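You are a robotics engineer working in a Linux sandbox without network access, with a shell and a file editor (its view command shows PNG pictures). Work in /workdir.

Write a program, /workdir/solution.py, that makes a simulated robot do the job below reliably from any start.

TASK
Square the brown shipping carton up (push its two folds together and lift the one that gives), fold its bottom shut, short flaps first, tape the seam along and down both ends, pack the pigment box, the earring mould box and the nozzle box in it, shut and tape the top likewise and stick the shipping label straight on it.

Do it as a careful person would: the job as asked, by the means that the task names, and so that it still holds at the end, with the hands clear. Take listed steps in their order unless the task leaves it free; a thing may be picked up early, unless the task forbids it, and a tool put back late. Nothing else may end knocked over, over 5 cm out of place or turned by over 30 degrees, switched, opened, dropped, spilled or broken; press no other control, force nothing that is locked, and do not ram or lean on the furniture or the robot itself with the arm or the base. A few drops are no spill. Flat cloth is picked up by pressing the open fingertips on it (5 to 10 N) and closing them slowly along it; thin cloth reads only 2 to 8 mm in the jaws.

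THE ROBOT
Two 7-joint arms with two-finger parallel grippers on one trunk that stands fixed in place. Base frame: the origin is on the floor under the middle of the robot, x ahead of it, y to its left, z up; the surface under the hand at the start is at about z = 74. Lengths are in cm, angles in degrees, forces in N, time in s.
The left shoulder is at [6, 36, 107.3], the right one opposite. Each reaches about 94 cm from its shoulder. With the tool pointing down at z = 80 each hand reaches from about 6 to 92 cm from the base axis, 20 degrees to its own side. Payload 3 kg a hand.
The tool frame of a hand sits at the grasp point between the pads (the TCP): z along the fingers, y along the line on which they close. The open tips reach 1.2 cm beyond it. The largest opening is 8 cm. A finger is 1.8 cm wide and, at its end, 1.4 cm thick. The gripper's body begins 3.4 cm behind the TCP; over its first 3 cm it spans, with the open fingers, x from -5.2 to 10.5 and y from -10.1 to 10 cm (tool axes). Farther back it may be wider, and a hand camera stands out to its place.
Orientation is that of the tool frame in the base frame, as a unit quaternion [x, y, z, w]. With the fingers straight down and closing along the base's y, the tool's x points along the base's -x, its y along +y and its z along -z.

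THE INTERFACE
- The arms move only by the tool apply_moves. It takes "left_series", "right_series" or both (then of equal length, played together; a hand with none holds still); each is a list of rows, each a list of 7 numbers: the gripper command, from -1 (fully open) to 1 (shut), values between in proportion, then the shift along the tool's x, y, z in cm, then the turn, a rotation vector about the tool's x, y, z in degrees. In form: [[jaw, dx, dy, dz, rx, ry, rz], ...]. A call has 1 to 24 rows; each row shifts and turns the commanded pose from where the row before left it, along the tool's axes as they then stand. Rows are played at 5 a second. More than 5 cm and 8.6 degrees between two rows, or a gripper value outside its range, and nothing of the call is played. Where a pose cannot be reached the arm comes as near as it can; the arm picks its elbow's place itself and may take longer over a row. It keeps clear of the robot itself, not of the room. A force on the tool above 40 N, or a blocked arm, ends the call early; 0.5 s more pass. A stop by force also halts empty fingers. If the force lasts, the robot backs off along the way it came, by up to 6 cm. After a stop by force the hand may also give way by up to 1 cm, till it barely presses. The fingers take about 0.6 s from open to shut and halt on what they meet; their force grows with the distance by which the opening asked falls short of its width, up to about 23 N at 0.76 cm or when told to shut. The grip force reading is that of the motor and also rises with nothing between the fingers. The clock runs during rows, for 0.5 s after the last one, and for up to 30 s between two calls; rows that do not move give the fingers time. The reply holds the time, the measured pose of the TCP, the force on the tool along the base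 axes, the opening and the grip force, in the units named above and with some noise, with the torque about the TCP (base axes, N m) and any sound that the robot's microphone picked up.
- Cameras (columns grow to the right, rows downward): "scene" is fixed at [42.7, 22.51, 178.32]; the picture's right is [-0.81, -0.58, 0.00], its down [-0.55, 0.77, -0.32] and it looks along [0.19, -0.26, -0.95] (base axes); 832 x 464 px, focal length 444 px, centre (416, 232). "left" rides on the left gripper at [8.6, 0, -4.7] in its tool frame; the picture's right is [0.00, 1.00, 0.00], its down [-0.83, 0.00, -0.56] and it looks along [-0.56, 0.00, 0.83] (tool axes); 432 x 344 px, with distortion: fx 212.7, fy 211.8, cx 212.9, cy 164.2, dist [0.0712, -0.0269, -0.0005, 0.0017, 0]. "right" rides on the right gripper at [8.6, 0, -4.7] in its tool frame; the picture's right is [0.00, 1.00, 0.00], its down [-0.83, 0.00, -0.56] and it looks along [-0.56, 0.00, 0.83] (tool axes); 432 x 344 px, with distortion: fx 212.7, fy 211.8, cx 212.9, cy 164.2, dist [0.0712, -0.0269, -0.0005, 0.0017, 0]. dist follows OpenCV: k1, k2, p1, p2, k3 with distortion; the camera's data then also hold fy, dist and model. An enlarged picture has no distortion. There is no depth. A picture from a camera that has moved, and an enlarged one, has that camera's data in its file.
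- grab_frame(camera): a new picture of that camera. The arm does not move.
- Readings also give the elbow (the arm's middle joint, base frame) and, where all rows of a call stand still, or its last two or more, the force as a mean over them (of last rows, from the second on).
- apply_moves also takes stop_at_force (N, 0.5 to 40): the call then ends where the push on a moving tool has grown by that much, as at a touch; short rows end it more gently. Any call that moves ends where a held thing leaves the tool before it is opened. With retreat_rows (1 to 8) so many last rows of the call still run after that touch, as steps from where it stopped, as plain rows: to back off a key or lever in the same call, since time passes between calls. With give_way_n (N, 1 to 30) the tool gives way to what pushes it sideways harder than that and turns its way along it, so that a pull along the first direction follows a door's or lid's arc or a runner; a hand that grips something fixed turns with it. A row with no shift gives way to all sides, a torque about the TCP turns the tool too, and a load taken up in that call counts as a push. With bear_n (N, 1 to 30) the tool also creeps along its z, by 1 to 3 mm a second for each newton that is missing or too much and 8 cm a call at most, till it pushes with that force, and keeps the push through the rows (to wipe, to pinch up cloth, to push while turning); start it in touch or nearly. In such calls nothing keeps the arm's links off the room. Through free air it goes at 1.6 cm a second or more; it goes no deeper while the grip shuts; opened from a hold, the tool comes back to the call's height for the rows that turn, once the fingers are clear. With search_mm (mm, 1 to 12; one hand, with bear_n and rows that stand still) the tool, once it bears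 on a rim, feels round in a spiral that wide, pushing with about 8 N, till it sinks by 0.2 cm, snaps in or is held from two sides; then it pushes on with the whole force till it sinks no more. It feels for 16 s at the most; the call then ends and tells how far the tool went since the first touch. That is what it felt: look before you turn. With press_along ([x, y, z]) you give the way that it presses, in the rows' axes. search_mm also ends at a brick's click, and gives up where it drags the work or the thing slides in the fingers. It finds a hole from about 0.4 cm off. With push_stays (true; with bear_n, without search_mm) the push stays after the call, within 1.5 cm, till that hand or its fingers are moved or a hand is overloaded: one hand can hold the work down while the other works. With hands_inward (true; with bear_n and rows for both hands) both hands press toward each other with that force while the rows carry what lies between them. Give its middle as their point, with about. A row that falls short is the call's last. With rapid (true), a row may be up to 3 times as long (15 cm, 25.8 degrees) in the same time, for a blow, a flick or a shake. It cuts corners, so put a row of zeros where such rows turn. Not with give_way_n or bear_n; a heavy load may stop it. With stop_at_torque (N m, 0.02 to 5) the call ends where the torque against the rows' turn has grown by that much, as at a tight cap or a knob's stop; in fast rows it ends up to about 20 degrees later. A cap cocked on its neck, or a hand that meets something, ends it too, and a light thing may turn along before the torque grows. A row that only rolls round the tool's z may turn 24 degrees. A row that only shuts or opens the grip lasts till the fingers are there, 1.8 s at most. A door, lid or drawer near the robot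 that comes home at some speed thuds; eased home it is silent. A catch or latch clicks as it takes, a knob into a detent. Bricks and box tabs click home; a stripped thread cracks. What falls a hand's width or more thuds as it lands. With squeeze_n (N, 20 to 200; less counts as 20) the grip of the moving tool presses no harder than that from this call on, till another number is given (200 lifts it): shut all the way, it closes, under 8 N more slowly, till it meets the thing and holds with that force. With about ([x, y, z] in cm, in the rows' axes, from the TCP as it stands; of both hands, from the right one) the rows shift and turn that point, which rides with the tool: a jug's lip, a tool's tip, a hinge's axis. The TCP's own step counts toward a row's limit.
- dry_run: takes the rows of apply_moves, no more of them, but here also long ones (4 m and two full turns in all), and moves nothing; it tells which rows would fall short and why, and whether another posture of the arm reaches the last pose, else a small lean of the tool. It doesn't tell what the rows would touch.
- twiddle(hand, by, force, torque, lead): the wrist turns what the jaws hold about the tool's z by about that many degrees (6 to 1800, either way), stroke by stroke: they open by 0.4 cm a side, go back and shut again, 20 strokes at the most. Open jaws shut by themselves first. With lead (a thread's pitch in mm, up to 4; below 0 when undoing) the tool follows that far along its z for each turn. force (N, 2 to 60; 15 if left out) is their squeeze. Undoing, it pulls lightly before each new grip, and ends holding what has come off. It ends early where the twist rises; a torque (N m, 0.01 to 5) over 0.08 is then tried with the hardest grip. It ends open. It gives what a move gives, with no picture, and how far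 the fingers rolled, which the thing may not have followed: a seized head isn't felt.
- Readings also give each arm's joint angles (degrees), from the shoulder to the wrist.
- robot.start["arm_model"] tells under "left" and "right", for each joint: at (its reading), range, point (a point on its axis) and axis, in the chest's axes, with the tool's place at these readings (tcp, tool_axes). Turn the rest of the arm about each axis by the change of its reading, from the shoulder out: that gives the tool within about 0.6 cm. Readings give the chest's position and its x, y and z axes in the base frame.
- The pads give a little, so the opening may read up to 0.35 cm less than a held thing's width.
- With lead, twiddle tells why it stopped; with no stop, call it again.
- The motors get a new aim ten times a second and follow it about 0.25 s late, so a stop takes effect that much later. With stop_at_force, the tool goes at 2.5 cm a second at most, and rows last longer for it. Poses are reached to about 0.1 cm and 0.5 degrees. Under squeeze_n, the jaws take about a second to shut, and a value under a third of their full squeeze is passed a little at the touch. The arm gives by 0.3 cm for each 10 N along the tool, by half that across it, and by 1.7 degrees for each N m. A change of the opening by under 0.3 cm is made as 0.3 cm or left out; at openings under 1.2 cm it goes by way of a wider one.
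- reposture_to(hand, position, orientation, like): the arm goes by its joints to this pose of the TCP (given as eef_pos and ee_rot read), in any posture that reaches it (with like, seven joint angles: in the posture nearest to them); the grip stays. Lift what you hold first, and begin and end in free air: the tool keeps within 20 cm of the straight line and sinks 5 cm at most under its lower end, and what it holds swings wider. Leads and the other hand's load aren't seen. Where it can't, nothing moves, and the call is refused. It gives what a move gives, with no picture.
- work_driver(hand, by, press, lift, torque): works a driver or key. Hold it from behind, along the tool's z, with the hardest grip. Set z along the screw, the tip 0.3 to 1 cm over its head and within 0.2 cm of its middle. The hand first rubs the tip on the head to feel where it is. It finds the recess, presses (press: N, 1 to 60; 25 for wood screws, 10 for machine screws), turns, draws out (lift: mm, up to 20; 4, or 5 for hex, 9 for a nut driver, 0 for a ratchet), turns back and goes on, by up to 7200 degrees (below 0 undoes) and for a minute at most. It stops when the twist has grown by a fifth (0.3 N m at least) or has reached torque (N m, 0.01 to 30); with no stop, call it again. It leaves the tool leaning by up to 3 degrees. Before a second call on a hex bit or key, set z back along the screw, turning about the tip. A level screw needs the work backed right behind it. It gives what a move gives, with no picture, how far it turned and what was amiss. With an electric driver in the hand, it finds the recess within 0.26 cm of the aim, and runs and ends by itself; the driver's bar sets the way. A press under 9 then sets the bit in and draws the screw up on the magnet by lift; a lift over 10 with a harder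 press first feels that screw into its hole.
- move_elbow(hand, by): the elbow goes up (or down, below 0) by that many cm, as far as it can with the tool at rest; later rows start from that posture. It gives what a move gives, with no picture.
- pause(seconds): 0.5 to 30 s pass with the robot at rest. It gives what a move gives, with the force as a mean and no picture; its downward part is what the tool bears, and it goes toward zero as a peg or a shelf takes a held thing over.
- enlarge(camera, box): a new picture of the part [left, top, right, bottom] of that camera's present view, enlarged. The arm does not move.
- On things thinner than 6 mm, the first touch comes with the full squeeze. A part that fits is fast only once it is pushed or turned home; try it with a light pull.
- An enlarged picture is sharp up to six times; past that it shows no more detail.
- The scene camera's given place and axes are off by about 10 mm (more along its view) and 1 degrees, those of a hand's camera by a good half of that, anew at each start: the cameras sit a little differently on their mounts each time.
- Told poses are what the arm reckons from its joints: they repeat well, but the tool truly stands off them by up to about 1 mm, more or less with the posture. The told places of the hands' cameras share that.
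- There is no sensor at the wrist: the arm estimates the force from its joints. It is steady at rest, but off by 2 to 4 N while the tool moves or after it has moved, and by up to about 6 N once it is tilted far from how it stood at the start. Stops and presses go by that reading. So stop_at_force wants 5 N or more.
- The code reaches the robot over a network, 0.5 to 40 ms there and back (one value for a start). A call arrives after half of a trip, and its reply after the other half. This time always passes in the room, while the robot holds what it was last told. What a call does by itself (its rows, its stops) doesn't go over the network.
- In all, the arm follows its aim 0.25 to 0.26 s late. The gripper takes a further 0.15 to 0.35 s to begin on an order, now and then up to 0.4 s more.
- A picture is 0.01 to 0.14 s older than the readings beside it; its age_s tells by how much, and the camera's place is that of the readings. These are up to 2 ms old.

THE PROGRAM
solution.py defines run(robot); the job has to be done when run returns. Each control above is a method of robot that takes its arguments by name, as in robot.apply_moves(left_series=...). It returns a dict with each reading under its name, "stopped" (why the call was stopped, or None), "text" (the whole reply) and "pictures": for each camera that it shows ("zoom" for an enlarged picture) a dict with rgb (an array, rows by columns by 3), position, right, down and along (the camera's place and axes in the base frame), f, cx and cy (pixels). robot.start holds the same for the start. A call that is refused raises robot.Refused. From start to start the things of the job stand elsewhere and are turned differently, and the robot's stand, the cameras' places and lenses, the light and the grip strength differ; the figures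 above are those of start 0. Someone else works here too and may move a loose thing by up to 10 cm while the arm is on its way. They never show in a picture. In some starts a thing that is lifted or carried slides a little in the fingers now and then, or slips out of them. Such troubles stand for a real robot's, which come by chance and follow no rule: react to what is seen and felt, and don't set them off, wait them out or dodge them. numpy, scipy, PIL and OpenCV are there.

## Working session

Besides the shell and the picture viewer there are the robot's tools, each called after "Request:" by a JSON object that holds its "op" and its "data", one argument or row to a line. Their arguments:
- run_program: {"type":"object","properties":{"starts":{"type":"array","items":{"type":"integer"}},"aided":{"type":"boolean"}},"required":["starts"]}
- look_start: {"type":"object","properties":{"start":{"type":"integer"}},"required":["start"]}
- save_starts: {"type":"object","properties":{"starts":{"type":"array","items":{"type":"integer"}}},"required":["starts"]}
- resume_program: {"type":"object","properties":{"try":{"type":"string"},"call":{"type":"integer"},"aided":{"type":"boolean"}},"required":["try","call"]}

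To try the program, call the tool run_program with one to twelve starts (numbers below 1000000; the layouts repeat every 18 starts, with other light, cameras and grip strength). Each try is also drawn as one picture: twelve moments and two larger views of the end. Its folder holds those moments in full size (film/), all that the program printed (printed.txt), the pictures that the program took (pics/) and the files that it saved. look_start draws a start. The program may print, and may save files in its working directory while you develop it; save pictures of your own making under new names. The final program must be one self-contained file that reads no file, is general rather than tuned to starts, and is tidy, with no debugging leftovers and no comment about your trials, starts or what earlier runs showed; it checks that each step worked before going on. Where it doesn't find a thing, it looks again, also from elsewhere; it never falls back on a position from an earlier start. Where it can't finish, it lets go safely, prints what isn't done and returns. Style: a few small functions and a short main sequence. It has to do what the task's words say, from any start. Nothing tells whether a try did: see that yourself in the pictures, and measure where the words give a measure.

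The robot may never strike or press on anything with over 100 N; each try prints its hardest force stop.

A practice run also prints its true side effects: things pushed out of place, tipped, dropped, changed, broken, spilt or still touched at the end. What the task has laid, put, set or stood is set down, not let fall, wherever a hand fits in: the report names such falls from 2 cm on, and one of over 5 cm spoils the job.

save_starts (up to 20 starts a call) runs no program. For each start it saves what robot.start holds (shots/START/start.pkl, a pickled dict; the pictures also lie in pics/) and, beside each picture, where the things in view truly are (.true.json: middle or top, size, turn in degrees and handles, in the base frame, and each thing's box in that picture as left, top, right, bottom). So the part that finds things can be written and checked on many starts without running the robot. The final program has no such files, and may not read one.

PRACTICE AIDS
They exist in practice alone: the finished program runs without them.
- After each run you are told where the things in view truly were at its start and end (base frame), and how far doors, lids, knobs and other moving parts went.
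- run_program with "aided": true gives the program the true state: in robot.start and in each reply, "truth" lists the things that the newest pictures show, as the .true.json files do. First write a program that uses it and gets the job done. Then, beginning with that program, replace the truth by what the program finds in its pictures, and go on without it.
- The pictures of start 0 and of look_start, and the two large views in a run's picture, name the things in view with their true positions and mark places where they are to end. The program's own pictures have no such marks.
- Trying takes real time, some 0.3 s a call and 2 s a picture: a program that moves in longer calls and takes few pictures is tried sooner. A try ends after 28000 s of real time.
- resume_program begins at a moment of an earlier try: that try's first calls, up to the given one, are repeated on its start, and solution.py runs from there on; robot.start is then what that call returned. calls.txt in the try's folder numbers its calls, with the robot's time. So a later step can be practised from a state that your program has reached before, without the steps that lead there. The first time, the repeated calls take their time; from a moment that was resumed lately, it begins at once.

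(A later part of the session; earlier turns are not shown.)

Request:
{"op": "run_program", "data": {
  "starts": [412,413,414,415,416,417,418,419,420,421,422,423],
  "aided": true
}}

```text
start 412: the program ran to its end; ended at 972 s after 590 calls; force stops 0; side effects: pigment box was let fall 2 cm into its place; picture: runs/147_start412/film.png
truly, at the start (base frame, cm): brown shipping carton middle [59.6, -19.7, 74.2], turned -96.0 degrees; pigment box middle [82.0, -11.9, 75.7], turned -19.0 degrees; brown shipping carton inside top [55.2, -19.2, 81.3], turned -96.0 degrees; earring mould box middle [79.8, -43.4, 75.5], turned -178.0 degrees; nozzle box middle [77.7, -31.3, 75.4], turned 72.0 degrees; shipping label middle [69.6, 27.0, 81.5], turned -52.0 degrees; brown shipping carton back bottom flap middle [49.6, -32.7, 75.1], turned to 0.0 degrees (shut 90.0, open 0.0); brown shipping carton back wall middle [58.1, -33.6, 75.1], turned to 178.0 degrees (shut 90.0, open 0.0); red tape gun middle [65.5, 7.1, 76.9], turned 3.0 degrees; brown shipping carton front bottom flap middle [51.1, -18.8, 74.2], turned to 0.0 degrees (shut 90.0, open 0.0); brown shipping carton left bottom flap middle [51.8, -15.8, 74.8], turned to 0.0 degrees (shut 90.0, open 0.0); brown shipping carton left wall middle [60.0, -16.7, 74.8], turned to 2.0 degrees (shut 90.0, open 0.0); brown shipping carton back top flap middle [66.7, -34.5, 75.1], turned to 0.0 degrees (shut 90.0, open 0.0); brown shipping carton left top flap middle [68.2, -17.6, 74.8], turned to 0.0 degrees (shut 90.0, open 0.0); brown shipping carton front top flap middle [68.2, -20.6, 74.2], turned to 0.0 degrees (shut 90.0, open 0.0); label feeder middle [72.4, 29.2, 77.7], turned -52.0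 degrees
truly, at the end (base frame, cm): brown shipping carton middle [53.6, -9.8, 79.2], turned 18.0 degrees; shipping label middle [51.9, -14.0, 84.5], turned -73.0 degrees
truly, parts that move: brown shipping carton back bottom flap turns from 90 (shut) to 0 (open) degrees: 0 at the start, -94.9 to 90.8 on the way, 90 at the end; brown shipping carton back wall turns from 90 (shut) to 0 (open) degrees: 178 at the start, 45 to 178 on the way, 91.1 at the end; brown shipping carton front bottom flap turns from 90 (shut) to 0 (open) degrees: 0 at the start, -95.1 to 90.3 on the way, 90 at the end; brown shipping carton left bottom flap turns from 90 (shut) to 0 (open) degrees: 0 at the start, 0 to 110.5 on the way, 89.7 at the end; brown shipping carton left wall turns from 90 (shut) to 0 (open) degrees: 2 at the start, 2 to 135 on the way, 88.9 at the end; brown shipping carton back top flap turns from 90 (shut) to 0 (open) degrees: 0 at the start, -95.2 to 90.8 on the way, 90.2 at the end; brown shipping carton left top flap turns from 90 (shut) to 0 (open) degrees: 0 at the start, 0 to 109.6 on the way, 89.9 at the end; brown shipping carton front top flap turns from 90 (shut) to 0 (open) degrees: 0 at the start, -94.5 to 90.3 on the way, 90.3 at the end
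FINISHED 589

start 413: the program ran to its end; ended at 1122 s after 682 calls; force stops 0; side effects: pigment box was let fall 3 cm into its place; picture: runs/147_start413/film.png
truly, at the start (base frame, cm): brown shipping carton middle [44.0, 2.7, 74.2], turned -83.0 degrees; pigment box middle [69.3, -3.6, 75.7], turned -138.0 degrees; brown shipping carton inside top [39.6, 2.1, 81.3], turned -83.0 degrees; earring mould box middle [67.7, -19.6, 75.5], turned 143.0 degrees; nozzle box middle [64.1, 10.1, 75.4], turned 170.0 degrees; shipping label middle [48.6, 42.5, 81.5], turned -94.0 degrees; label feeder middle [52.1, 42.2, 77.7], turned -94.0 degrees; red tape gun middle [59.4, 26.0, 76.9], turned -5.0 degrees; brown shipping carton back top flap middle [54.3, -10.2, 75.1], turned to 0.0 degrees (shut 90.0, open 0.0); brown shipping carton back wall middle [45.7, -11.2, 75.1], turned to 178.0 degrees (shut 90.0, open 0.0); brown shipping carton left top flap middle [51.8, 6.7, 74.8], turned to 0.0 degrees (shut 90.0, open 0.0); brown shipping carton left wall middle [43.6, 5.7, 74.8], turned to 2.0 degrees (shut 90.0, open 0.0); brown shipping carton left bottom flap middle [35.5, 4.7, 74.8], turned to 0.0 degrees (shut 90.0, open 0.0); brown shipping carton back bottom flap middle [37.1, -12.3, 75.1], turned to 0.0 degrees (shut 90.0, open 0.0); brown shipping carton front top flap middle [52.6, 3.7, 74.2], turned to 0.0 degrees (shut 90.0, open 0.0); brown shipping carton front bottom flap middle [35.4, 1.6, 74.2], turned to 0.0 degrees (shut 90.0, open 0.0)
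truly, at the end (base frame, cm): brown shipping carton middle [48.9, -10.2, 79.2], turned 19.0 degrees; shipping label middle [48.0, -14.8, 84.6], turned -72.0 degrees; label feeder middle [52.1, 42.2, 77.7], turned -94.0 degrees; brown shipping carton left top flap middle [45.1, -18.9, 83.9], turned to 89.9 degrees (shut 90.0, open 0.0)
truly, parts that move: brown shipping carton back top flap turns from 90 (shut) to 0 (open) degrees: 0 at the start, -94.9 to 90.6 on the way, 90.2 at the end; brown shipping carton back wall turns from 90 (shut) to 0 (open) degrees: 178 at the start, 45 to 178 on the way, 92.2 at the end; brown shipping carton left top flap turns from 90 (shut) to 0 (open) degrees: 0 at the start, 0 to 109 on the way, 89.9 at the end; brown shipping carton left wall turns from 90 (shut) to 0 (open) degrees: 2 at the start, 2 to 135 on the way, 87.8 at the end; brown shipping carton left bottom flap turns from 90 (shut) to 0 (open) degrees: 0 at the start, 0 to 111.1 on the way, 89.7 at the end; brown shipping carton back bottom flap turns from 90 (shut) to 0 (open) degrees: 0 at the start, -95.1 to 90.6 on the way, 90 at the end; brown shipping carton front top flap turns from 90 (shut) to 0 (open) degrees: 0 at the start, -95.3 to 90.3 on the way, 90.3 at the end; brown shipping carton front bottom flap turns from 90 (shut) to 0 (open) degrees: 0 at the start, -94.8 to 90.3 on the way, 90 at the end
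Trying to lay the tape gun down: a move was stopped: stopped in row 6 (right hand): the held thing left the tool; the commanded pose is now the measured one
Trying to pack the earring mould box: a move was stopped: stopped in row 9 (right hand): the held thing left the tool; the commanded pose is now the measured one
FINISHED 678

start 414: the program ran to its end; ended at 881 s after 521 calls; force stops 0; side effects: pigment box was let fall 3 cm into its place; picture: runs/147_start414/film.png
truly, at the start (base frame, cm): brown shipping carton middle [59.3, -1.7, 74.2], turned -77.0 degrees; pigment box middle [82.2, -18.5, 75.7], turned 136.0 degrees; brown shipping carton inside top [55.0, -2.7, 81.3], turned -77.0 degrees; earring mould box middle [79.6, -34.5, 75.5], turned -104.0 degrees; nozzle box middle [77.2, 0.9, 75.4], turned -175.0 degrees; shipping label middle [67.2, 40.7, 81.5], turned -118.0 degrees; red tape gun middle [63.8, 21.2, 76.9], turned 4.0 degrees; label feeder middle [70.3, 39.0, 77.7], turned -118.0 degrees; brown shipping carton back bottom flap middle [54.0, -17.3, 75.1], turned to 0.0 degrees (shut 90.0, open 0.0); brown shipping carton back wall middle [62.4, -15.4, 75.1], turned to 178.0 degrees (shut 90.0, open 0.0); brown shipping carton left top flap middle [66.7, 3.0, 74.8], turned to 0.0 degrees (shut 90.0, open 0.0); brown shipping carton left wall middle [58.7, 1.2, 74.8], turned to 2.0 degrees (shut 90.0, open 0.0); brown shipping carton front bottom flap middle [50.9, -3.6, 74.2], turned to 0.0 degrees (shut 90.0, open 0.0); brown shipping carton front top flap middle [67.8, 0.2, 74.2], turned to 0.0 degrees (shut 90.0, open 0.0); brown shipping carton left bottom flap middle [50.6, -0.6, 74.8], turned to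 0.0 degrees (shut 90.0, open 0.0); brown shipping carton back top flap middle [70.8, -13.5, 75.1], turned to 0.0 degrees (shut 90.0, open 0.0)
truly, at the end (base frame, cm): brown shipping carton middle [56.6, -10.1, 79.2], turned 18.0 degrees; shipping label middle [55.1, -14.0, 84.5], turned -73.0 degrees
truly, parts that move: brown shipping carton back bottom flap turns from 90 (shut) to 0 (open) degrees: 0 at the start, -95.3 to 90.9 on the way, 90 at the end; brown shipping carton back wall turns from 90 (shut) to 0 (open) degrees: 178 at the start, 45 to 178 on the way, 90.8 at the end; brown shipping carton left top flap turns from 90 (shut) to 0 (open) degrees: 0 at the start, 0 to 109.1 on the way, 89.9 at the end; brown shipping carton left wall turns from 90 (shut) to 0 (open) degrees: 2 at the start, 2 to 135 on the way, 89.2 at the end; brown shipping carton front bottom flap turns from 90 (shut) to 0 (open) degrees: 0 at the start, -94.8 to 90.3 on the way, 90 at the end; brown shipping carton front top flap turns from 90 (shut) to 0 (open) degrees: 0 at the start, -94.3 to 90.3 on the way, 90.3 at the end; brown shipping carton left bottom flap turns from 90 (shut) to 0 (open) degrees: 0 at the start, 0 to 109.4 on the way, 89.7 at the end; brown shipping carton back top flap turns from 90 (shut) to 0 (open) degrees: 0 at the start, -95 to 90.8 on the way, 90.2 at the end
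FINISHED 520

start 415: the program ran to its end; ended at 1227 s after 729 calls; force stops 0; side effects: none; picture: runs/147_start415/film.png
truly, at the start (base frame, cm): pigment box middle [60.6, -15.7, 75.7], turned -90.0 degrees; brown shipping carton inside top [31.6, -18.5, 81.3], turned -73.0 degrees; earring mould box middle [62.2, -27.9, 75.5], turned -140.0 degrees; nozzle box middle [56.8, -7.1, 75.4], turned -175.0 degrees; shipping label middle [39.1, 32.7, 81.5], turned -78.0 degrees; leaflet middle [79.0, -15.9, 87.3], turned -91.0 degrees; red tape gun middle [44.1, 11.6, 76.9], turned -4.0 degrees; brown shipping carton back wall middle [40.1, -30.5, 75.1], turned to 178.0 degrees (shut 90.0, open 0.0); brown shipping carton back top flap middle [48.3, -27.9, 75.1], turned to 0.0 degrees (shut 90.0, open 0.0); brown shipping carton back bottom flap middle [31.8, -33.1, 75.1], turned to 0.0 degrees (shut 90.0, open 0.0); brown shipping carton left top flap middle [42.8, -11.8, 74.8], turned to 0.0 degrees (shut 90.0, open 0.0); brown shipping carton front top flap middle [44.1, -14.6, 74.2], turned to 0.0 degrees (shut 90.0, open 0.0); brown shipping carton front bottom flap middle [27.6, -19.8, 74.2], turned to 0.0 degrees (shut 90.0, open 0.0); brown shipping carton left wall middle [35.0, -14.3, 74.8], turned to 2.0 degrees (shut 90.0, open 0.0)
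truly, at the end (base frame, cm): brown shipping carton middle [52.9, -8.5, 79.2], turned 18.0 degrees; shipping label middle [56.7, -11.4, 84.5], turned 108.0 degrees; label feeder middle [42.6, 33.5, 77.7], turned -78.0 degrees
truly, parts that move: brown shipping carton back wall turns from 90 (shut) to 0 (open) degrees: 178 at the start, 45 to 178 on the way, 90.3 at the end; brown shipping carton back top flap turns from 90 (shut) to 0 (open) degrees: 0 at the start, -96.8 to 90.9 on the way, 90.2 at the end; brown shipping carton back bottom flap turns from 90 (shut) to 0 (open) degrees: 0 at the start, -95.6 to 90.9 on the way, 90 at the end; brown shipping carton left top flap turns from 90 (shut) to 0 (open) degrees: 0 at the start, 0 to 110.6 on the way, 89.9 at the end; brown shipping carton front top flap turns from 90 (shut) to 0 (open) degrees: 0 at the start, -94.7 to 90.3 on the way, 90.3 at the end; brown shipping carton front bottom flap turns from 90 (shut) to 0 (open) degrees: 0 at the start, -95.4 to 90.3 on the way, 90 at the end; brown shipping carton left wall turns from 90 (shut) to 0 (open) degrees: 2 at the start, 2 to 135 on the way, 89.7 at the end; brown shipping carton left bottom flap turns from 90 (shut) to 0 (open) degrees: 0 at the start, -0.1 to 110.3 on the way, 89.7 at the end
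Trying to tape the bottom: no tape ran down the near wall
FINISHED 727

start 416: the program ran to its end; ended at 969 s after 604 calls; force stops 0; side effects: pigment box was let fall 3 cm into its place; picture: runs/147_start416/film.png
truly, at the start (base frame, cm): brown shipping carton middle [53.4, -7.5, 74.2], turned -101.0 degrees; pigment box middle [73.7, -23.8, 75.7], turned 79.0 degrees; brown shipping carton inside top [49.0, -6.6, 81.3], turned -101.0 degrees; earring mould box middle [62.1, -42.8, 75.5], turned 155.0 degrees; nozzle box middle [72.6, -8.6, 75.4], turned 115.0 degrees; shipping label middle [57.3, 35.4, 81.5], turned -102.0 degrees; red tape gun middle [60.6, 17.7, 76.9], turned -5.0 degrees; label feeder middle [60.8, 34.7, 77.7], turned -102.0 degrees; brown shipping carton back wall middle [50.6, -21.2, 75.1], turned to 178.0 degrees (shut 90.0, open 0.0); brown shipping carton back bottom flap middle [42.1, -19.5, 75.1], turned to 0.0 degrees (shut 90.0, open 0.0); brown shipping carton back top flap middle [59.0, -22.9, 75.1], turned to 0.0 degrees (shut 90.0, open 0.0); brown shipping carton left wall middle [54.0, -4.5, 74.8], turned to 2.0 degrees (shut 90.0, open 0.0); brown shipping carton left bottom flap middle [45.9, -2.9, 74.8], turned to 0.0 degrees (shut 90.0, open 0.0); brown shipping carton left top flap middle [62.0, -6.2, 74.8], turned to 0.0 degrees (shut 90.0, open 0.0); brown shipping carton front bottom flap middle [44.9, -5.8, 74.2], turned to 0.0 degrees (shut 90.0, open 0.0); brown shipping carton front top flap middle [61.8, -9.2, 74.2], turned to 0.0 degrees (shut 90.0, open 0.0)
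truly, at the end (base frame, cm): brown shipping carton middle [55.9, -9.9, 79.2], turned 23.0 degrees; shipping label middle [55.2, -14.2, 84.5], turned -68.0 degrees; label feeder middle [60.8, 34.7, 77.7], turned -102.0 degrees
truly, parts that move: brown shipping carton back wall turns from 90 (shut) to 0 (open) degrees: 178 at the start, 45 to 178 on the way, 91.8 at the end; brown shipping carton back bottom flap turns from 90 (shut) to 0 (open) degrees: 0 at the start, -94.3 to 90.7 on the way, 90 at the end; brown shipping carton back top flap turns from 90 (shut) to 0 (open) degrees: 0 at the start, -93.9 to 90.7 on the way, 90.2 at the end; brown shipping carton left wall turns from 90 (shut) to 0 (open) degrees: 2 at the start, 2 to 135 on the way, 88.2 at the end; brown shipping carton left bottom flap turns from 90 (shut) to 0 (open) degrees: 0 at the start, 0 to 110.2 on the way, 89.7 at the end; brown shipping carton left top flap turns from 90 (shut) to 0 (open) degrees: 0 at the start, -0.1 to 107.9 on the way, 89.9 at the end; brown shipping carton front bottom flap turns from 90 (shut) to 0 (open) degrees: 0 at the start, -93.8 to 90.3 on the way, 90 at the end; brown shipping carton front top flap turns from 90 (shut) to 0 (open) degrees: 0 at the start, -94.3 to 90.3 on the way, 90.3 at the end
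FINISHED 603

start 417: the program ran to its end; ended at 1042 s after 613 calls; force stops 1, the hardest at 40 N; side effects: none; picture: runs/147_start417/film.png
truly, at the start (base frame, cm): brown shipping carton middle [64.0, -23.5, 74.2], turned -89.0 degrees; pigment box middle [70.0, -4.1, 75.7], turned -62.0 degrees; brown shipping carton inside top [59.5, -23.5, 81.3], turned -89.0 degrees; earring mould box middle [82.7, -19.2, 75.5], turned -104.0 degrees; nozzle box middle [81.4, -3.9, 75.4], turned 135.0 degrees; shipping label middle [67.3, 27.6, 81.5], turned -86.0 degrees; brown shipping carton front bottom flap middle [55.3, -23.6, 74.2], turned to 0.0 degrees (shut 90.0, open 0.0); brown shipping carton left bottom flap middle [55.7, -20.6, 74.8], turned to 0.0 degrees (shut 90.0, open 0.0); brown shipping carton back bottom flap middle [55.6, -37.6, 75.1], turned to 0.0 degrees (shut 90.0, open 0.0); red tape gun middle [68.9, 10.8, 76.9], turned -7.0 degrees; label feeder middle [70.8, 27.9, 77.7], turned -86.0 degrees; brown shipping carton left wall middle [63.9, -20.4, 74.8], turned to 2.0 degrees (shut 90.0, open 0.0); brown shipping carton back wall middle [64.2, -37.4, 75.1], turned to 178.0 degrees (shut 90.0, open 0.0); brown shipping carton left top flap middle [72.2, -20.3, 74.8], turned to 0.0 degrees (shut 90.0, open 0.0); brown shipping carton front top flap middle [72.6, -23.3, 74.2], turned to 0.0 degrees (shut 90.0, open 0.0); brown shipping carton back top flap middle [72.9, -37.3, 75.1], turned to 0.0 degrees (shut 90.0, open 0.0)
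truly, at the end (base frame, cm): brown shipping carton middle [59.6, -9.1, 79.2], turned 10.0 degrees; shipping label middle [57.7, -13.3, 84.5], turned -80.0 degrees
truly, parts that move: brown shipping carton front bottom flap turns from 90 (shut) to 0 (open) degrees: 0 at the start, -95.5 to 90.3 on the way, 90 at the end; brown shipping carton left bottom flap turns from 90 (shut) to 0 (open) degrees: 0 at the start, 0 to 109.3 on the way, 89.7 at the end; brown shipping carton back bottom flap turns from 90 (shut) to 0 (open) degrees: 0 at the start, -95.1 to 90.8 on the way, 90 at the end; brown shipping carton left wall turns from 90 (shut) to 0 (open) degrees: 2 at the start, 2 to 135 on the way, 89 at the end; brown shipping carton back wall turns from 90 (shut) to 0 (open) degrees: 178 at the start, 45 to 178 on the way, 91 at the end; brown shipping carton left top flap turns from 90 (shut) to 0 (open) degrees: 0 at the start, -0.1 to 109.2 on the way, 89.9 at the end; brown shipping carton front top flap turns from 90 (shut) to 0 (open) degrees: 0 at the start, -94.3 to 90.3 on the way, 90.3 at the end; brown shipping carton back top flap turns from 90 (shut) to 0 (open) degrees: 0 at the start, -94.5 to 90.8 on the way, 90.2 at the end
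Trying to pack the nozzle box: a move was stopped: stopped in row 5 (right hand): the force on the tool passed its limit at 40 N (the readings are from after the stop); the commanded pose is now the measured one
FINISHED 612

start 418: the program ran to its end; ended at 985 s after 587 calls; force stops 0; side effects: pigment box was let fall 3 cm into its place; earring mould box was let fall 2 cm into its place; picture: runs/147_start418/film.png
truly, at the start (base frame, cm): brown shipping carton middle [58.5, -15.3, 74.2], turned -77.0 degrees; pigment box middle [83.0, -12.2, 75.7], turned 79.0 degrees; brown shipping carton inside top [54.2, -16.3, 81.3], turned -77.0 degrees; earring mould box middle [85.4, -32.0, 75.5], turned -9.0 degrees; nozzle box middle [79.3, -1.9, 75.4], turned -169.0 degrees; shipping label middle [66.6, 38.1, 81.5], turned -64.0 degrees; brown shipping carton back bottom flap middle [53.2, -30.8, 75.1], turned to 0.0 degrees (shut 90.0, open 0.0); brown shipping carton front bottom flap middle [50.1, -17.2, 74.2], turned to 0.0 degrees (shut 90.0, open 0.0); brown shipping carton left bottom flap middle [49.8, -14.2, 74.8], turned to 0.0 degrees (shut 90.0, open 0.0); brown shipping carton back wall middle [61.6, -29.0, 75.1], turned to 178.0 degrees (shut 90.0, open 0.0); brown shipping carton left wall middle [57.9, -12.4, 74.8], turned to 2.0 degrees (shut 90.0, open 0.0); red tape gun middle [68.0, 17.7, 76.9], turned -4.0 degrees; brown shipping carton back top flap middle [70.0, -27.1, 75.1], turned to 0.0 degrees (shut 90.0, open 0.0); brown shipping carton front top flap middle [67.0, -13.4, 74.2], turned to 0.0 degrees (shut 90.0, open 0.0); brown shipping carton left top flap middle [65.9, -10.6, 74.8], turned to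 0.0 degrees (shut 90.0, open 0.0); label feeder middle [69.8, 39.7, 77.7], turned -64.0 degrees
truly, at the end (base frame, cm): brown shipping carton middle [57.4, -9.1, 79.2], turned 10.0 degrees; shipping label middle [55.6, -12.7, 84.5], turned -80.0 degrees
truly, parts that move: brown shipping carton back bottom flap turns from 90 (shut) to 0 (open) degrees: 0 at the start, -94.6 to 90.8 on the way, 90 at the end; brown shipping carton front bottom flap turns from 90 (shut) to 0 (open) degrees: 0 at the start, -95.5 to 90.3 on the way, 90 at the end; brown shipping carton left bottom flap turns from 90 (shut) to 0 (open) degrees: 0 at the start, 0 to 109.9 on the way, 89.7 at the end; brown shipping carton back wall turns from 90 (shut) to 0 (open) degrees: 178 at the start, 45 to 178 on the way, 90.7 at the end; brown shipping carton left wall turns from 90 (shut) to 0 (open) degrees: 2 at the start, 2 to 135 on the way, 89.3 at the end; brown shipping carton back top flap turns from 90 (shut) to 0 (open) degrees: 0 at the start, -96 to 90.8 on the way, 90.2 at the end; brown shipping carton front top flap turns from 90 (shut) to 0 (open) degrees: 0 at the start, -94.8 to 90.3 on the way, 90.2 at the end; brown shipping carton left top flap turns from 90 (shut) to 0 (open) degrees: 0 at the start, -0.4 to 109.8 on the way, 89.9 at the end
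FINISHED 586

start 419: the program ran to its end; ended at 1035 s after 634 calls; force stops 0; side effects: pigment box was let fall 3 cm into its place; earring mould box was let fall 2 cm into its place; picture: runs/147_start419/film.png
truly, at the start (base frame, cm): brown shipping carton middle [61.3, -16.0, 74.2], turned -76.0 degrees; pigment box middle [81.1, -18.5, 75.7], turned 82.0 degrees; brown shipping carton inside top [57.0, -17.0, 81.3], turned -76.0 degrees; earring mould box middle [82.5, -31.9, 75.5], turned -84.0 degrees; nozzle box middle [86.0, -8.7, 75.4], turned -24.0 degrees; shipping label middle [68.2, 28.3, 81.5], turned -77.0 degrees; brown shipping carton back bottom flap middle [56.2, -31.6, 75.1], turned to 0.0 degrees (shut 90.0, open 0.0); brown shipping carton left bottom flap middle [52.6, -15.0, 74.8], turned to 0.0 degrees (shut 90.0, open 0.0); brown shipping carton front bottom flap middle [52.9, -18.0, 74.2], turned to 0.0 degrees (shut 90.0, open 0.0); brown shipping carton left wall middle [60.6, -13.1, 74.8], turned to 2.0 degrees (shut 90.0, open 0.0); brown shipping carton back wall middle [64.6, -29.6, 75.1], turned to 178.0 degrees (shut 90.0, open 0.0); red tape gun middle [73.7, 10.9, 76.9], turned -7.0 degrees; brown shipping carton left top flap middle [68.6, -11.1, 74.8], turned to 0.0 degrees (shut 90.0, open 0.0); label feeder middle [71.7, 29.1, 77.7], turned -77.0 degrees; brown shipping carton front top flap middle [69.7, -14.0, 74.2], turned to 0.0 degrees (shut 90.0, open 0.0); brown shipping carton back top flap middle [73.0, -27.6, 75.1], turned to 0.0 degrees (shut 90.0, open 0.0)
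truly, at the end (base frame, cm): brown shipping carton middle [58.5, -9.8, 79.2], turned 10.0 degrees; shipping label middle [56.7, -13.7, 84.5], turned -80.0 degrees
truly, parts that move: brown shipping carton back bottom flap turns from 90 (shut) to 0 (open) degrees: 0 at the start, -94.9 to 90.8 on the way, 90 at the end; brown shipping carton left bottom flap turns from 90 (shut) to 0 (open) degrees: 0 at the start, 0 to 110.2 on the way, 89.7 at the end; brown shipping carton front bottom flap turns from 90 (shut) to 0 (open) degrees: 0 at the start, -95.2 to 90.3 on the way, 90 at the end; brown shipping carton left wall turns from 90 (shut) to 0 (open) degrees: 2 at the start, 2 to 135 on the way, 89 at the end; brown shipping carton back wall turns from 90 (shut) to 0 (open) degrees: 178 at the start, 45 to 178 on the way, 91 at the end; brown shipping carton left top flap turns from 90 (shut) to 0 (open) degrees: 0 at the start, -0.3 to 109.9 on the way, 89.9 at the end; brown shipping carton front top flap turns from 90 (shut) to 0 (open) degrees: 0 at the start, -94.5 to 90.3 on the way, 90.3 at the end; brown shipping carton back top flap turns from 90 (shut) to 0 (open) degrees: 0 at the start, -95.3 to 90.8 on the way, 90.2 at the end
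Trying to square the carton up: the carton is not square
FINISHED 633

start 420: the program ran to its end; ended at 1024 s after 614 calls; force stops 0; side effects: po moulds was dropped, not set down; earring mould box was let fall 12 cm into its place; picture: runs/147_start420/film.png
truly, at the start (base frame, cm): brown shipping carton middle [67.1, -24.5, 74.2], turned -100.0 degrees; pigment box middle [92.9, -16.8, 75.7], turned 113.0 degrees; brown shipping carton inside top [62.7, -23.7, 81.3], turned -100.0 degrees; earring mould box middle [82.7, -47.7, 75.5], turned 158.0 degrees; nozzle box middle [89.2, -30.9, 75.4], turned 94.0 degrees; shipping label middle [73.4, 26.5, 81.5], turned -77.0 degrees; brown shipping carton back bottom flap middle [56.2, -36.8, 75.1], turned to 0.0 degrees (shut 90.0, open 0.0); brown shipping carton right bottom flap middle [56.1, -39.9, 74.4], turned to -0.0 degrees (shut 90.0, open 0.0); brown shipping carton back wall middle [64.7, -38.3, 75.1], turned to 178.0 degrees (shut 90.0, open 0.0); brown shipping carton front bottom flap middle [58.6, -23.0, 74.2], turned to 0.0 degrees (shut 90.0, open 0.0); brown shipping carton left bottom flap middle [59.5, -20.1, 74.8], turned to 0.0 degrees (shut 90.0, open 0.0); brown shipping carton back top flap middle [73.2, -39.8, 75.1], turned to 0.0 degrees (shut 90.0, open 0.0); brown shipping carton left wall middle [67.6, -21.5, 74.8], turned to 2.0 degrees (shut 90.0, open 0.0); brown shipping carton front top flap middle [75.6, -26.0, 74.2], turned to 0.0 degrees (shut 90.0, open 0.0); brown shipping carton left top flap middle [75.7, -23.0, 74.8], turned to 0.0 degrees (shut 90.0, open 0.0)
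truly, at the end (base frame, cm): brown shipping carton middle [62.4, -10.6, 79.2], turned 11.0 degrees; shipping label middle [60.4, -14.8, 84.5], turned -80.0 degrees
truly, parts that move: brown shipping carton back bottom flap turns from 90 (shut) to 0 (open) degrees: 0 at the start, -95.1 to 90.8 on the way, 90 at the end; brown shipping carton right bottom flap turns from 90 (shut) to 0 (open) degrees: -0 at the start, -0 to 111.1 on the way, 89.7 at the end; brown shipping carton back wall turns from 90 (shut) to 0 (open) degrees: 178 at the start, 45 to 178 on the way, 91.9 at the end; brown shipping carton front bottom flap turns from 90 (shut) to 0 (open) degrees: 0 at the start, -96.4 to 90.3 on the way, 90 at the end; brown shipping carton left bottom flap turns from 90 (shut) to 0 (open) degrees: 0 at the start, 0 to 109.9 on the way, 89.7 at the end; brown shipping carton back top flap turns from 90 (shut) to 0 (open) degrees: 0 at the start, -94.9 to 90.3 on the way, 90.2 at the end; brown shipping carton left wall turns from 90 (shut) to 0 (open) degrees: 2 at the start, 2 to 135 on the way, 88.1 at the end; brown shipping carton front top flap turns from 90 (shut) to 0 (open) degrees: 0 at the start, -95.1 to 90.3 on the way, 90.3 at the end
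Trying to pack the earring mould box: a move was stopped: stopped in row 9 (right hand): the held thing left the tool; the commanded pose is now the measured one
The earring mould box lies in the carton, but may have fallen there.
FINISHED 613

start 421: the program ran to its end; ended at 935 s after 573 calls; force stops 0; side effects: pigment box was let fall 3 cm into its place; earring mould box was let fall 2 cm into its place; picture: runs/147_start421/film.png
truly, at the start (base frame, cm): brown shipping carton middle [57.5, -6.6, 74.2], turned -101.0 degrees; pigment box middle [75.8, -23.2, 75.7], turned -108.0 degrees; brown shipping carton inside top [53.1, -5.8, 81.3], turned -101.0 degrees; earring mould box middle [78.5, 4.5, 75.5], turned 92.0 degrees; nozzle box middle [71.0, 7.0, 75.4], turned 94.0 degrees; shipping label middle [53.4, 37.3, 81.5], turned -53.0 degrees; red tape gun middle [60.4, 18.7, 76.9], turned 1.0 degrees; brown shipping carton back wall middle [54.8, -20.4, 75.1], turned to 178.0 degrees (shut 90.0, open 0.0); brown shipping carton back top flap middle [63.3, -22.0, 75.1], turned to 0.0 degrees (shut 90.0, open 0.0); brown shipping carton back bottom flap middle [46.4, -18.7, 75.1], turned to 0.0 degrees (shut 90.0, open 0.0); label feeder middle [56.2, 39.5, 77.7], turned -53.0 degrees; brown shipping carton front top flap middle [66.0, -8.3, 74.2], turned to 0.0 degrees (shut 90.0, open 0.0); brown shipping carton left wall middle [58.1, -3.7, 74.8], turned to 2.0 degrees (shut 90.0, open 0.0); brown shipping carton left top flap middle [66.2, -5.3, 74.8], turned to 0.0 degrees (shut 90.0, open 0.0); brown shipping carton front bottom flap middle [49.0, -5.0, 74.2], turned to 0.0 degrees (shut 90.0, open 0.0); brown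 shipping carton left bottom flap middle [50.0, -2.1, 74.8], turned to 0.0 degrees (shut 90.0, open 0.0)
truly, at the end (base frame, cm): brown shipping carton middle [56.1, -9.0, 79.2], turned 23.0 degrees; shipping label middle [55.3, -13.1, 84.5], turned -68.0 degrees; label feeder middle [56.2, 39.5, 77.7], turned -53.0 degrees
truly, parts that move: brown shipping carton back wall turns from 90 (shut) to 0 (open) degrees: 178 at the start, 45 to 178 on the way, 91.5 at the end; brown shipping carton back top flap turns from 90 (shut) to 0 (open) degrees: 0 at the start, -95.2 to 90.7 on the way, 90.2 at the end; brown shipping carton back bottom flap turns from 90 (shut) to 0 (open) degrees: 0 at the start, -94.5 to 90.8 on the way, 90 at the end; brown shipping carton front top flap turns from 90 (shut) to 0 (open) degrees: 0 at the start, -94.8 to 90.3 on the way, 90.3 at the end; brown shipping carton left wall turns from 90 (shut) to 0 (open) degrees: 2 at the start, 2 to 135 on the way, 88.5 at the end; brown shipping carton left top flap turns from 90 (shut) to 0 (open) degrees: 0 at the start, 0 to 110.6 on the way, 89.9 at the end; brown shipping carton front bottom flap turns from 90 (shut) to 0 (open) degrees: 0 at the start, -95.8 to 90.3 on the way, 90 at the end; brown shipping carton left bottom flap turns from 90 (shut) to 0 (open) degrees: 0 at the start, 0 to 110.4 on the way, 89.7 at the end
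FINISHED 572

start 422: the program ran to its end; ended at 955 s after 588 calls; force stops 0; side effects: pigment box was let fall 3 cm into its place; picture: runs/147_start422/film.png
truly, at the start (base frame, cm): brown shipping carton middle [55.5, -12.9, 74.2], turned -75.0 degrees; pigment box middle [78.2, -14.3, 75.7], turned 167.0 degrees; brown shipping carton inside top [51.2, -14.0, 81.3], turned -75.0 degrees; earring mould box middle [79.1, -26.1, 75.5], turned 27.0 degrees; nozzle box middle [77.2, -4.6, 75.4], turned 70.0 degrees; shipping label middle [55.2, 27.7, 81.5], turned -58.0 degrees; brown shipping carton back bottom flap middle [50.8, -28.6, 75.1], turned to 0.0 degrees (shut 90.0, open 0.0); brown shipping carton back wall middle [59.1, -26.4, 75.1], turned to 178.0 degrees (shut 90.0, open 0.0); red tape gun middle [61.5, 11.3, 76.9], turned 4.0 degrees; brown shipping carton front bottom flap middle [47.1, -15.1, 74.2], turned to 0.0 degrees (shut 90.0, open 0.0); brown shipping carton back top flap middle [67.5, -24.1, 75.1], turned to 0.0 degrees (shut 90.0, open 0.0); label feeder middle [58.2, 29.6, 77.7], turned -58.0 degrees; brown shipping carton left bottom flap middle [46.7, -12.1, 74.8], turned to 0.0 degrees (shut 90.0, open 0.0); brown shipping carton left wall middle [54.7, -10.0, 74.8], turned to 2.0 degrees (shut 90.0, open 0.0); brown shipping carton front top flap middle [63.8, -10.6, 74.2], turned to 0.0 degrees (shut 90.0, open 0.0); brown shipping carton left top flap middle [62.6, -7.8, 74.8], turned to 0.0 degrees (shut 90.0, open 0.0)
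truly, at the end (base frame, cm): brown shipping carton middle [53.8, -11.2, 79.2], turned 18.0 degrees; shipping label middle [52.9, -15.3, 84.5], turned -72.0 degrees; label feeder middle [58.2, 29.6, 77.7], turned -58.0 degrees
truly, parts that move: brown shipping carton back bottom flap turns from 90 (shut) to 0 (open) degrees: 0 at the start, -95.5 to 90.7 on the way, 90 at the end; brown shipping carton back wall turns from 90 (shut) to 0 (open) degrees: 178 at the start, 45 to 178 on the way, 92.3 at the end; brown shipping carton front bottom flap turns from 90 (shut) to 0 (open) degrees: 0 at the start, -95.4 to 90.3 on the way, 90 at the end; brown shipping carton back top flap turns from 90 (shut) to 0 (open) degrees: 0 at the start, -96.1 to 90.6 on the way, 90.2 at the end; brown shipping carton left bottom flap turns from 90 (shut) to 0 (open) degrees: 0 at the start, 0 to 110.3 on the way, 89.7 at the end; brown shipping carton left wall turns from 90 (shut) to 0 (open) degrees: 2 at the start, 2 to 135 on the way, 87.7 at the end; brown shipping carton front top flap turns from 90 (shut) to 0 (open) degrees: 0 at the start, -94.7 to 90.3 on the way, 90.3 at the end; brown shipping carton left top flap turns from 90 (shut) to 0 (open) degrees: 0 at the start, 0 to 109.1 on the way, 89.9 at the end
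FINISHED 587

start 423: the program ran to its end; ended at 1011 s after 619 calls; force stops 0; side effects: pigment box was let fall 3 cm into its place; picture: runs/147_start423/film.png
truly, at the start (base frame, cm): brown shipping carton middle [57.6, -15.4, 74.2], turned -102.0 degrees; pigment box middle [77.0, -17.8, 75.7], turned 151.0 degrees; brown shipping carton inside top [53.3, -14.5, 81.3], turned -102.0 degrees; earring mould box middle [80.8, -5.9, 75.5], turned -179.0 degrees; nozzle box middle [68.3, 0.8, 75.4], turned 156.0 degrees; shipping label middle [49.6, 31.8, 81.5], turned -83.0 degrees; brown shipping carton back wall middle [54.8, -29.1, 75.1], turned to 178.0 degrees (shut 90.0, open 0.0); brown shipping carton back bottom flap middle [46.4, -27.3, 75.1], turned to 0.0 degrees (shut 90.0, open 0.0); brown shipping carton back top flap middle [63.3, -30.8, 75.1], turned to 0.0 degrees (shut 90.0, open 0.0); label feeder middle [53.1, 32.3, 77.7], turned -83.0 degrees; red tape gun middle [63.4, 14.9, 76.9], turned 0.0 degrees; brown shipping carton front bottom flap middle [49.2, -13.6, 74.2], turned to 0.0 degrees (shut 90.0, open 0.0); brown shipping carton left wall middle [58.2, -12.4, 74.8], turned to 2.0 degrees (shut 90.0, open 0.0); brown shipping carton front top flap middle [66.1, -17.1, 74.2], turned to 0.0 degrees (shut 90.0, open 0.0); brown shipping carton left bottom flap middle [50.2, -10.8, 74.8], turned to 0.0 degrees (shut 90.0, open 0.0); brown shipping carton left top flap middle [66.3, -14.1, 74.8], turned to 0.0 degrees (shut 90.0, open 0.0)
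truly, at the end (base frame, cm): brown shipping carton middle [59.9, -8.9, 79.2], turned -5.0 degrees; shipping label middle [57.1, -12.3, 84.5], turned -95.0 degrees; label feeder middle [53.1, 32.3, 77.7], turned -83.0 degrees
truly, parts that move: brown shipping carton back wall turns from 90 (shut) to 0 (open) degrees: 178 at the start, 45 to 178 on the way, 90.7 at the end; brown shipping carton back bottom flap turns from 90 (shut) to 0 (open) degrees: 0 at the start, -96.2 to 90.8 on the way, 90 at the end; brown shipping carton back top flap turns from 90 (shut) to 0 (open) degrees: 0 at the start, -94.9 to 90.8 on the way, 90.2 at the end; brown shipping carton front bottom flap turns from 90 (shut) to 0 (open) degrees: 0 at the start, -95.2 to 90.3 on the way, 90 at the end; brown shipping carton left wall turns from 90 (shut) to 0 (open) degrees: 2 at the start, 2 to 135 on the way, 89.3 at the end; brown shipping carton front top flap turns from 90 (shut) to 0 (open) degrees: 0 at the start, -95.4 to 90.3 on the way, 90.3 at the end; brown shipping carton left bottom flap turns from 90 (shut) to 0 (open) degrees: 0 at the start, 0 to 111.4 on the way, 89.7 at the end; brown shipping carton left top flap turns from 90 (shut) to 0 (open) degrees: 0 at the start, -0.1 to 109.8 on the way, 89.9 at the end
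FINISHED 618
```

```bash
cd /workdir; python3 dev/sum.py 147_ | grep -v "^carton\|^FINISHED\|== 24\|L1 \|L2 " | cut -c1-150; sed -n '/== 13/,/== 14/p' runs/147_start420/log.txt | cut -c1-180 | head -20
```

```text
##### 147_start412
##### 147_start413
== 8 tape the bottom call 166 t 262
   . 234 lay_gun_down:1161  heard: thud stopped in row 6 (right hand): the held thing left the tool
Trying to lay the tape gun down: a move was stopped: stopped in row 6 (right hand): the held thing left the tool
== 9 put the tape gun aside call 245 t 392
  L30 tape gu q0.67 [59 26 -5] err [ 0.14 12.27 10.24]
  L31 tape gu q0.65 [59 26 -5] err [ 0.14 12.27 10.24]
  L32 tape gu q0.55 [59 26 -5] err [ 0.14 12.27 10.24]
  L33 tape gu q0.57 [ 60  14 -16] err [ 0.46 -0.28 -0.93]
== 13 pack the earring mould box call 361 t 599
   . 389 lower_into:1346  heard: thud stopped in row 9 (right hand): the held thing left the tool
Trying to pack the earring mould box: a move was stopped: stopped in row 9 (right hand): the held thing left the tool
##### 147_start414
##### 147_start415
== 0 find the things call 0 t 0
== 1 square the carton up call 33 t 42
   . 39 square_up:769 l[-6 18  5] r[  5 -17  -1]
== 7 fold the long bottom flaps call 164 t 253
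   . 174 fold_long_flaps:1007 r[-4 -5 20]
   . 175 push:995 l[-3  8  4] r[-3 -9 18]
   . 176 push:996 l[-2  7  7] r[-2 -6 18]
== 8 tape the bottom call 186 t 293
  L30 carton q0.62 [ 44 -23  51  85  84  90  88  90] err [ 0.31 -0.39  5.68]
Trying to tape the bottom: no tape ran down the near wall
== 14 pack the nozzle box call 458 t 756
  L55 nozzle  q0.48 [57 -7  4] err [ 0.18  0.16 -0.83]
== 18 fold the long top flaps call 541 t 895
   . 551 fold_long_flaps:1007 r[ 0 -8 18]
== 19 tape the top call 563 t 936
   . 606 lay_tape:1214 l[-5  6 26] r[ 8  2 -7] heard: rip
== 22 stick the label on call 692 t 1159
   . 708 lay_label:1475 r[-7 -6 17]
##### 147_start416
== 12 pack the pigment box call 285 t 453
  L35 pigment q0.24 [ 74 -24  78] err [ 0.13 -0.04 -0.8 ]
##### 147_start417
== 14 pack the nozzle box call 356 t 594
   . 367 grip:277  stopped in row 5 (right hand): the force on the tool passed its limit at 40 N 
Trying to pack the nozzle box: a move was stopped: stopped in row 5 (right hand): the force on the tool passed its limit at 40 N 
   . 369 put_down:1506  stopped in row 1 (right hand): the force on the tool changed by as much as was asked
##### 147_start418
== 12 pack the pigment box call 269 t 447
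   . 296 grip:277 r[-14  -1  22]
##### 147_start419
== 1 square the carton up call 34 t 41
Trying to square the carton up: the carton is not square
##### 147_start420
== 0 find the things call 0 t 0
== 12 pack the pigment box call 271 t 435
   . 299 reach_for:1319 r[-2  0  5]
  L39 carton q0.90 [ 63 -42   5  88 -53   2 -52  -7] err [ 0.61 -0.03 -0.05] BTF=-53 FTF=-53
== 13 pack the earring mould box call 326 t 533
   . 343 lower_into:1352  stopped in row 9 (right hand): the held thing left the tool
Trying to pack the earring mould box: a move was stopped: stopped in row 9 (right hand): the held thing left the tool
The earring mould box lies in the carton, but may have fallen there.
##### 147_start421
== 0 find the things call 0 t 0
== 12 pack the pigment box call 271 t 438
  L33 pigment q0.20 [ 76 -23  71] err [-0.07 -0.25 -0.69]
##### 147_start422
##### 147_start423
== 13 pack the earring mould box call 326 t 533
  inside earring scene 0.0
  L41 earring q0.94 [ 83 -48 -23] err [ 0.12 -0.18 -0.73] 
  L42 earring q0.99 [ 83 -48 -22] err [-0.04  0.04  0.26] 
     roller held 337 grip:277 earring [ 0.12 -0.    2.03] z 1.5 g 4.67
     roller held 338 lower_into:1346 earring [0.13 0.04 2.  ] z 20.2 g 4.67
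     roller held 339 lower_into:1346 earring [0.08 0.04 2.05] z 20.2 g 4.67
  L43 carton q0.98 [ 63 -42   5  92 -54   0 -51   1] err [ 0.21 -0.03 -0.23] BTF=-53 FTF=-53
   . 343 lower_into:1352  stopped in row 9 (right hand): the held thing left the tool; the commanded pose is now the measured one
Trying to pack the earring mould box: a move was stopped: stopped in row 9 (right hand): the held thing left the tool; the commanded pose is now the measured one
  L44 carton q0.99 [ 63 -42   5  92 -53   1 -53   1] err [ 0.34 -0.12 -0.16] BTF=-53 FTF=-53
  inside earring scene 34.4
The earring mould box lies in the carton, but may have fallen there.
  L45 carton q0.99 [ 63 -42   5  92 -52   1 -53   1] err [ 0.33 -0.13 -0.16] BTF=-53 FTF=-53
== 14 pack the nozzle box call 364 t 595
```

```bash
cd /workdir && sed -n '/== 8/,/== 9/p' runs/147_start415/log.txt | grep "roller [0-9]* \[ *-\|Trying" | cut -c1-120
```

```text
     roller 235 [-9.57  0.08  1.28] F [-0.5 -4.4  7.8] T-0.45 g2.21 rip, rip, rip
     roller 236 [-9.55  0.15  1.23] F [-0.  -4.5  1.2] T-0.82 g2.18
     roller 237 [-12.47   0.19  -1.42] F [-0.7 -2.9 -4.1] T0.10 g2.21
     roller 238 [-11.68   0.16  -1.86] F [-11.7  -2.5  -2.2] T0.96 g2.21
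     roller 239 [-11.45   0.14  -1.74] F [-13.3  -2.1  -2.1] T1.01 g2.24
     roller 240 [-11.19   0.15  -1.8 ] F [-14.5  -1.1  -0.8] T1.08 g2.24
     roller 241 [-10.9    0.18  -1.81] F [-14.   -0.7  -1.9] T0.99 g2.28
     roller 242 [-10.93   0.17  -3.29] F [-10.1  -2.2  -1.4] T0.96 g2.28
     roller 243 [-10.87   0.18  -4.78] F [-10.1  -1.9  -1.8] T1.09 g2.28
     roller 244 [-10.84   0.16  -4.85] F [-11.3  -2.6  -4.6] T0.91 g2.28
     roller 245 [-10.76   0.18  -4.82] F [-7.6 -2.4 -7.6] T1.00 g2.31
     roller 246 [-10.85   0.19  -4.77] F [-9.4 -2.  -5.5] T0.95 g2.31 snap
     roller 247 [-15.95   0.22   0.13] F [-1.5 -2.9 -7.4] T0.04 g2.21
     roller 248 [-15.96   0.17   0.11] F [-1.7 -2.3 -5. ] T0.10 g2.21
Trying to tape the bottom: no tape ran down the near wall
     roller 301 [-9.51  0.11  1.27] F [-1.1 -4.2  6.2] T-0.26 g2.21 rip, rip, rip
     roller 302 [-9.47  0.16  1.23] F [-0.5 -4.7  1. ] T-0.66 g2.18
     roller 303 [-12.39   0.16  -1.39] F [-1.5 -1.9 -3.3] T0.29 g2.21
     roller 304 [-11.55   0.03  -1.74] F [-12.4  -2.8  -3.1] T0.96 g2.21 rip
     roller 305 [-11.29   0.09  -1.74] F [-12.2  -2.1  -3.5] T0.98 g2.21 rip
     roller 306 [-11.07   0.08  -1.77] F [-12.8  -3.   -3.1] T0.90 g2.24
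     roller 307 [-10.88   0.14  -1.67] F [-14.2  -2.6  -2.1] T1.03 g2.24
     roller 308 [-10.58   0.19  -1.66] F [-13.1  -3.   -2.3] T1.09 g2.31
     roller 309 [-10.54   0.14  -3.16] F [-10.9  -3.3  -0.3] T1.03 g2.31 rip
     roller 310 [-10.56   0.15  -4.75] F [-11.   -3.3  -2.2] T1.01 g2.31
     roller 311 [-10.49   0.16  -4.84] F [-10.6  -2.7  -4.3] T1.13 g2.31
     roller 312 [-10.45   0.2   -4.78] F [-7.8 -4.4 -8.2] T0.83 g2.31
     roller 313 [-10.6    0.19  -4.75] F [-9.  -3.7 -7.7] T1.11 g2.31 snap
     roller 314 [-15.91   0.25   0.12] F [-0.3 -3.5 -7.6] T0.07 g2.21
     roller 315 [-15.89   0.22   0.12] F [ 0.4 -3.6 -6.1] T0.10 g2.21
```

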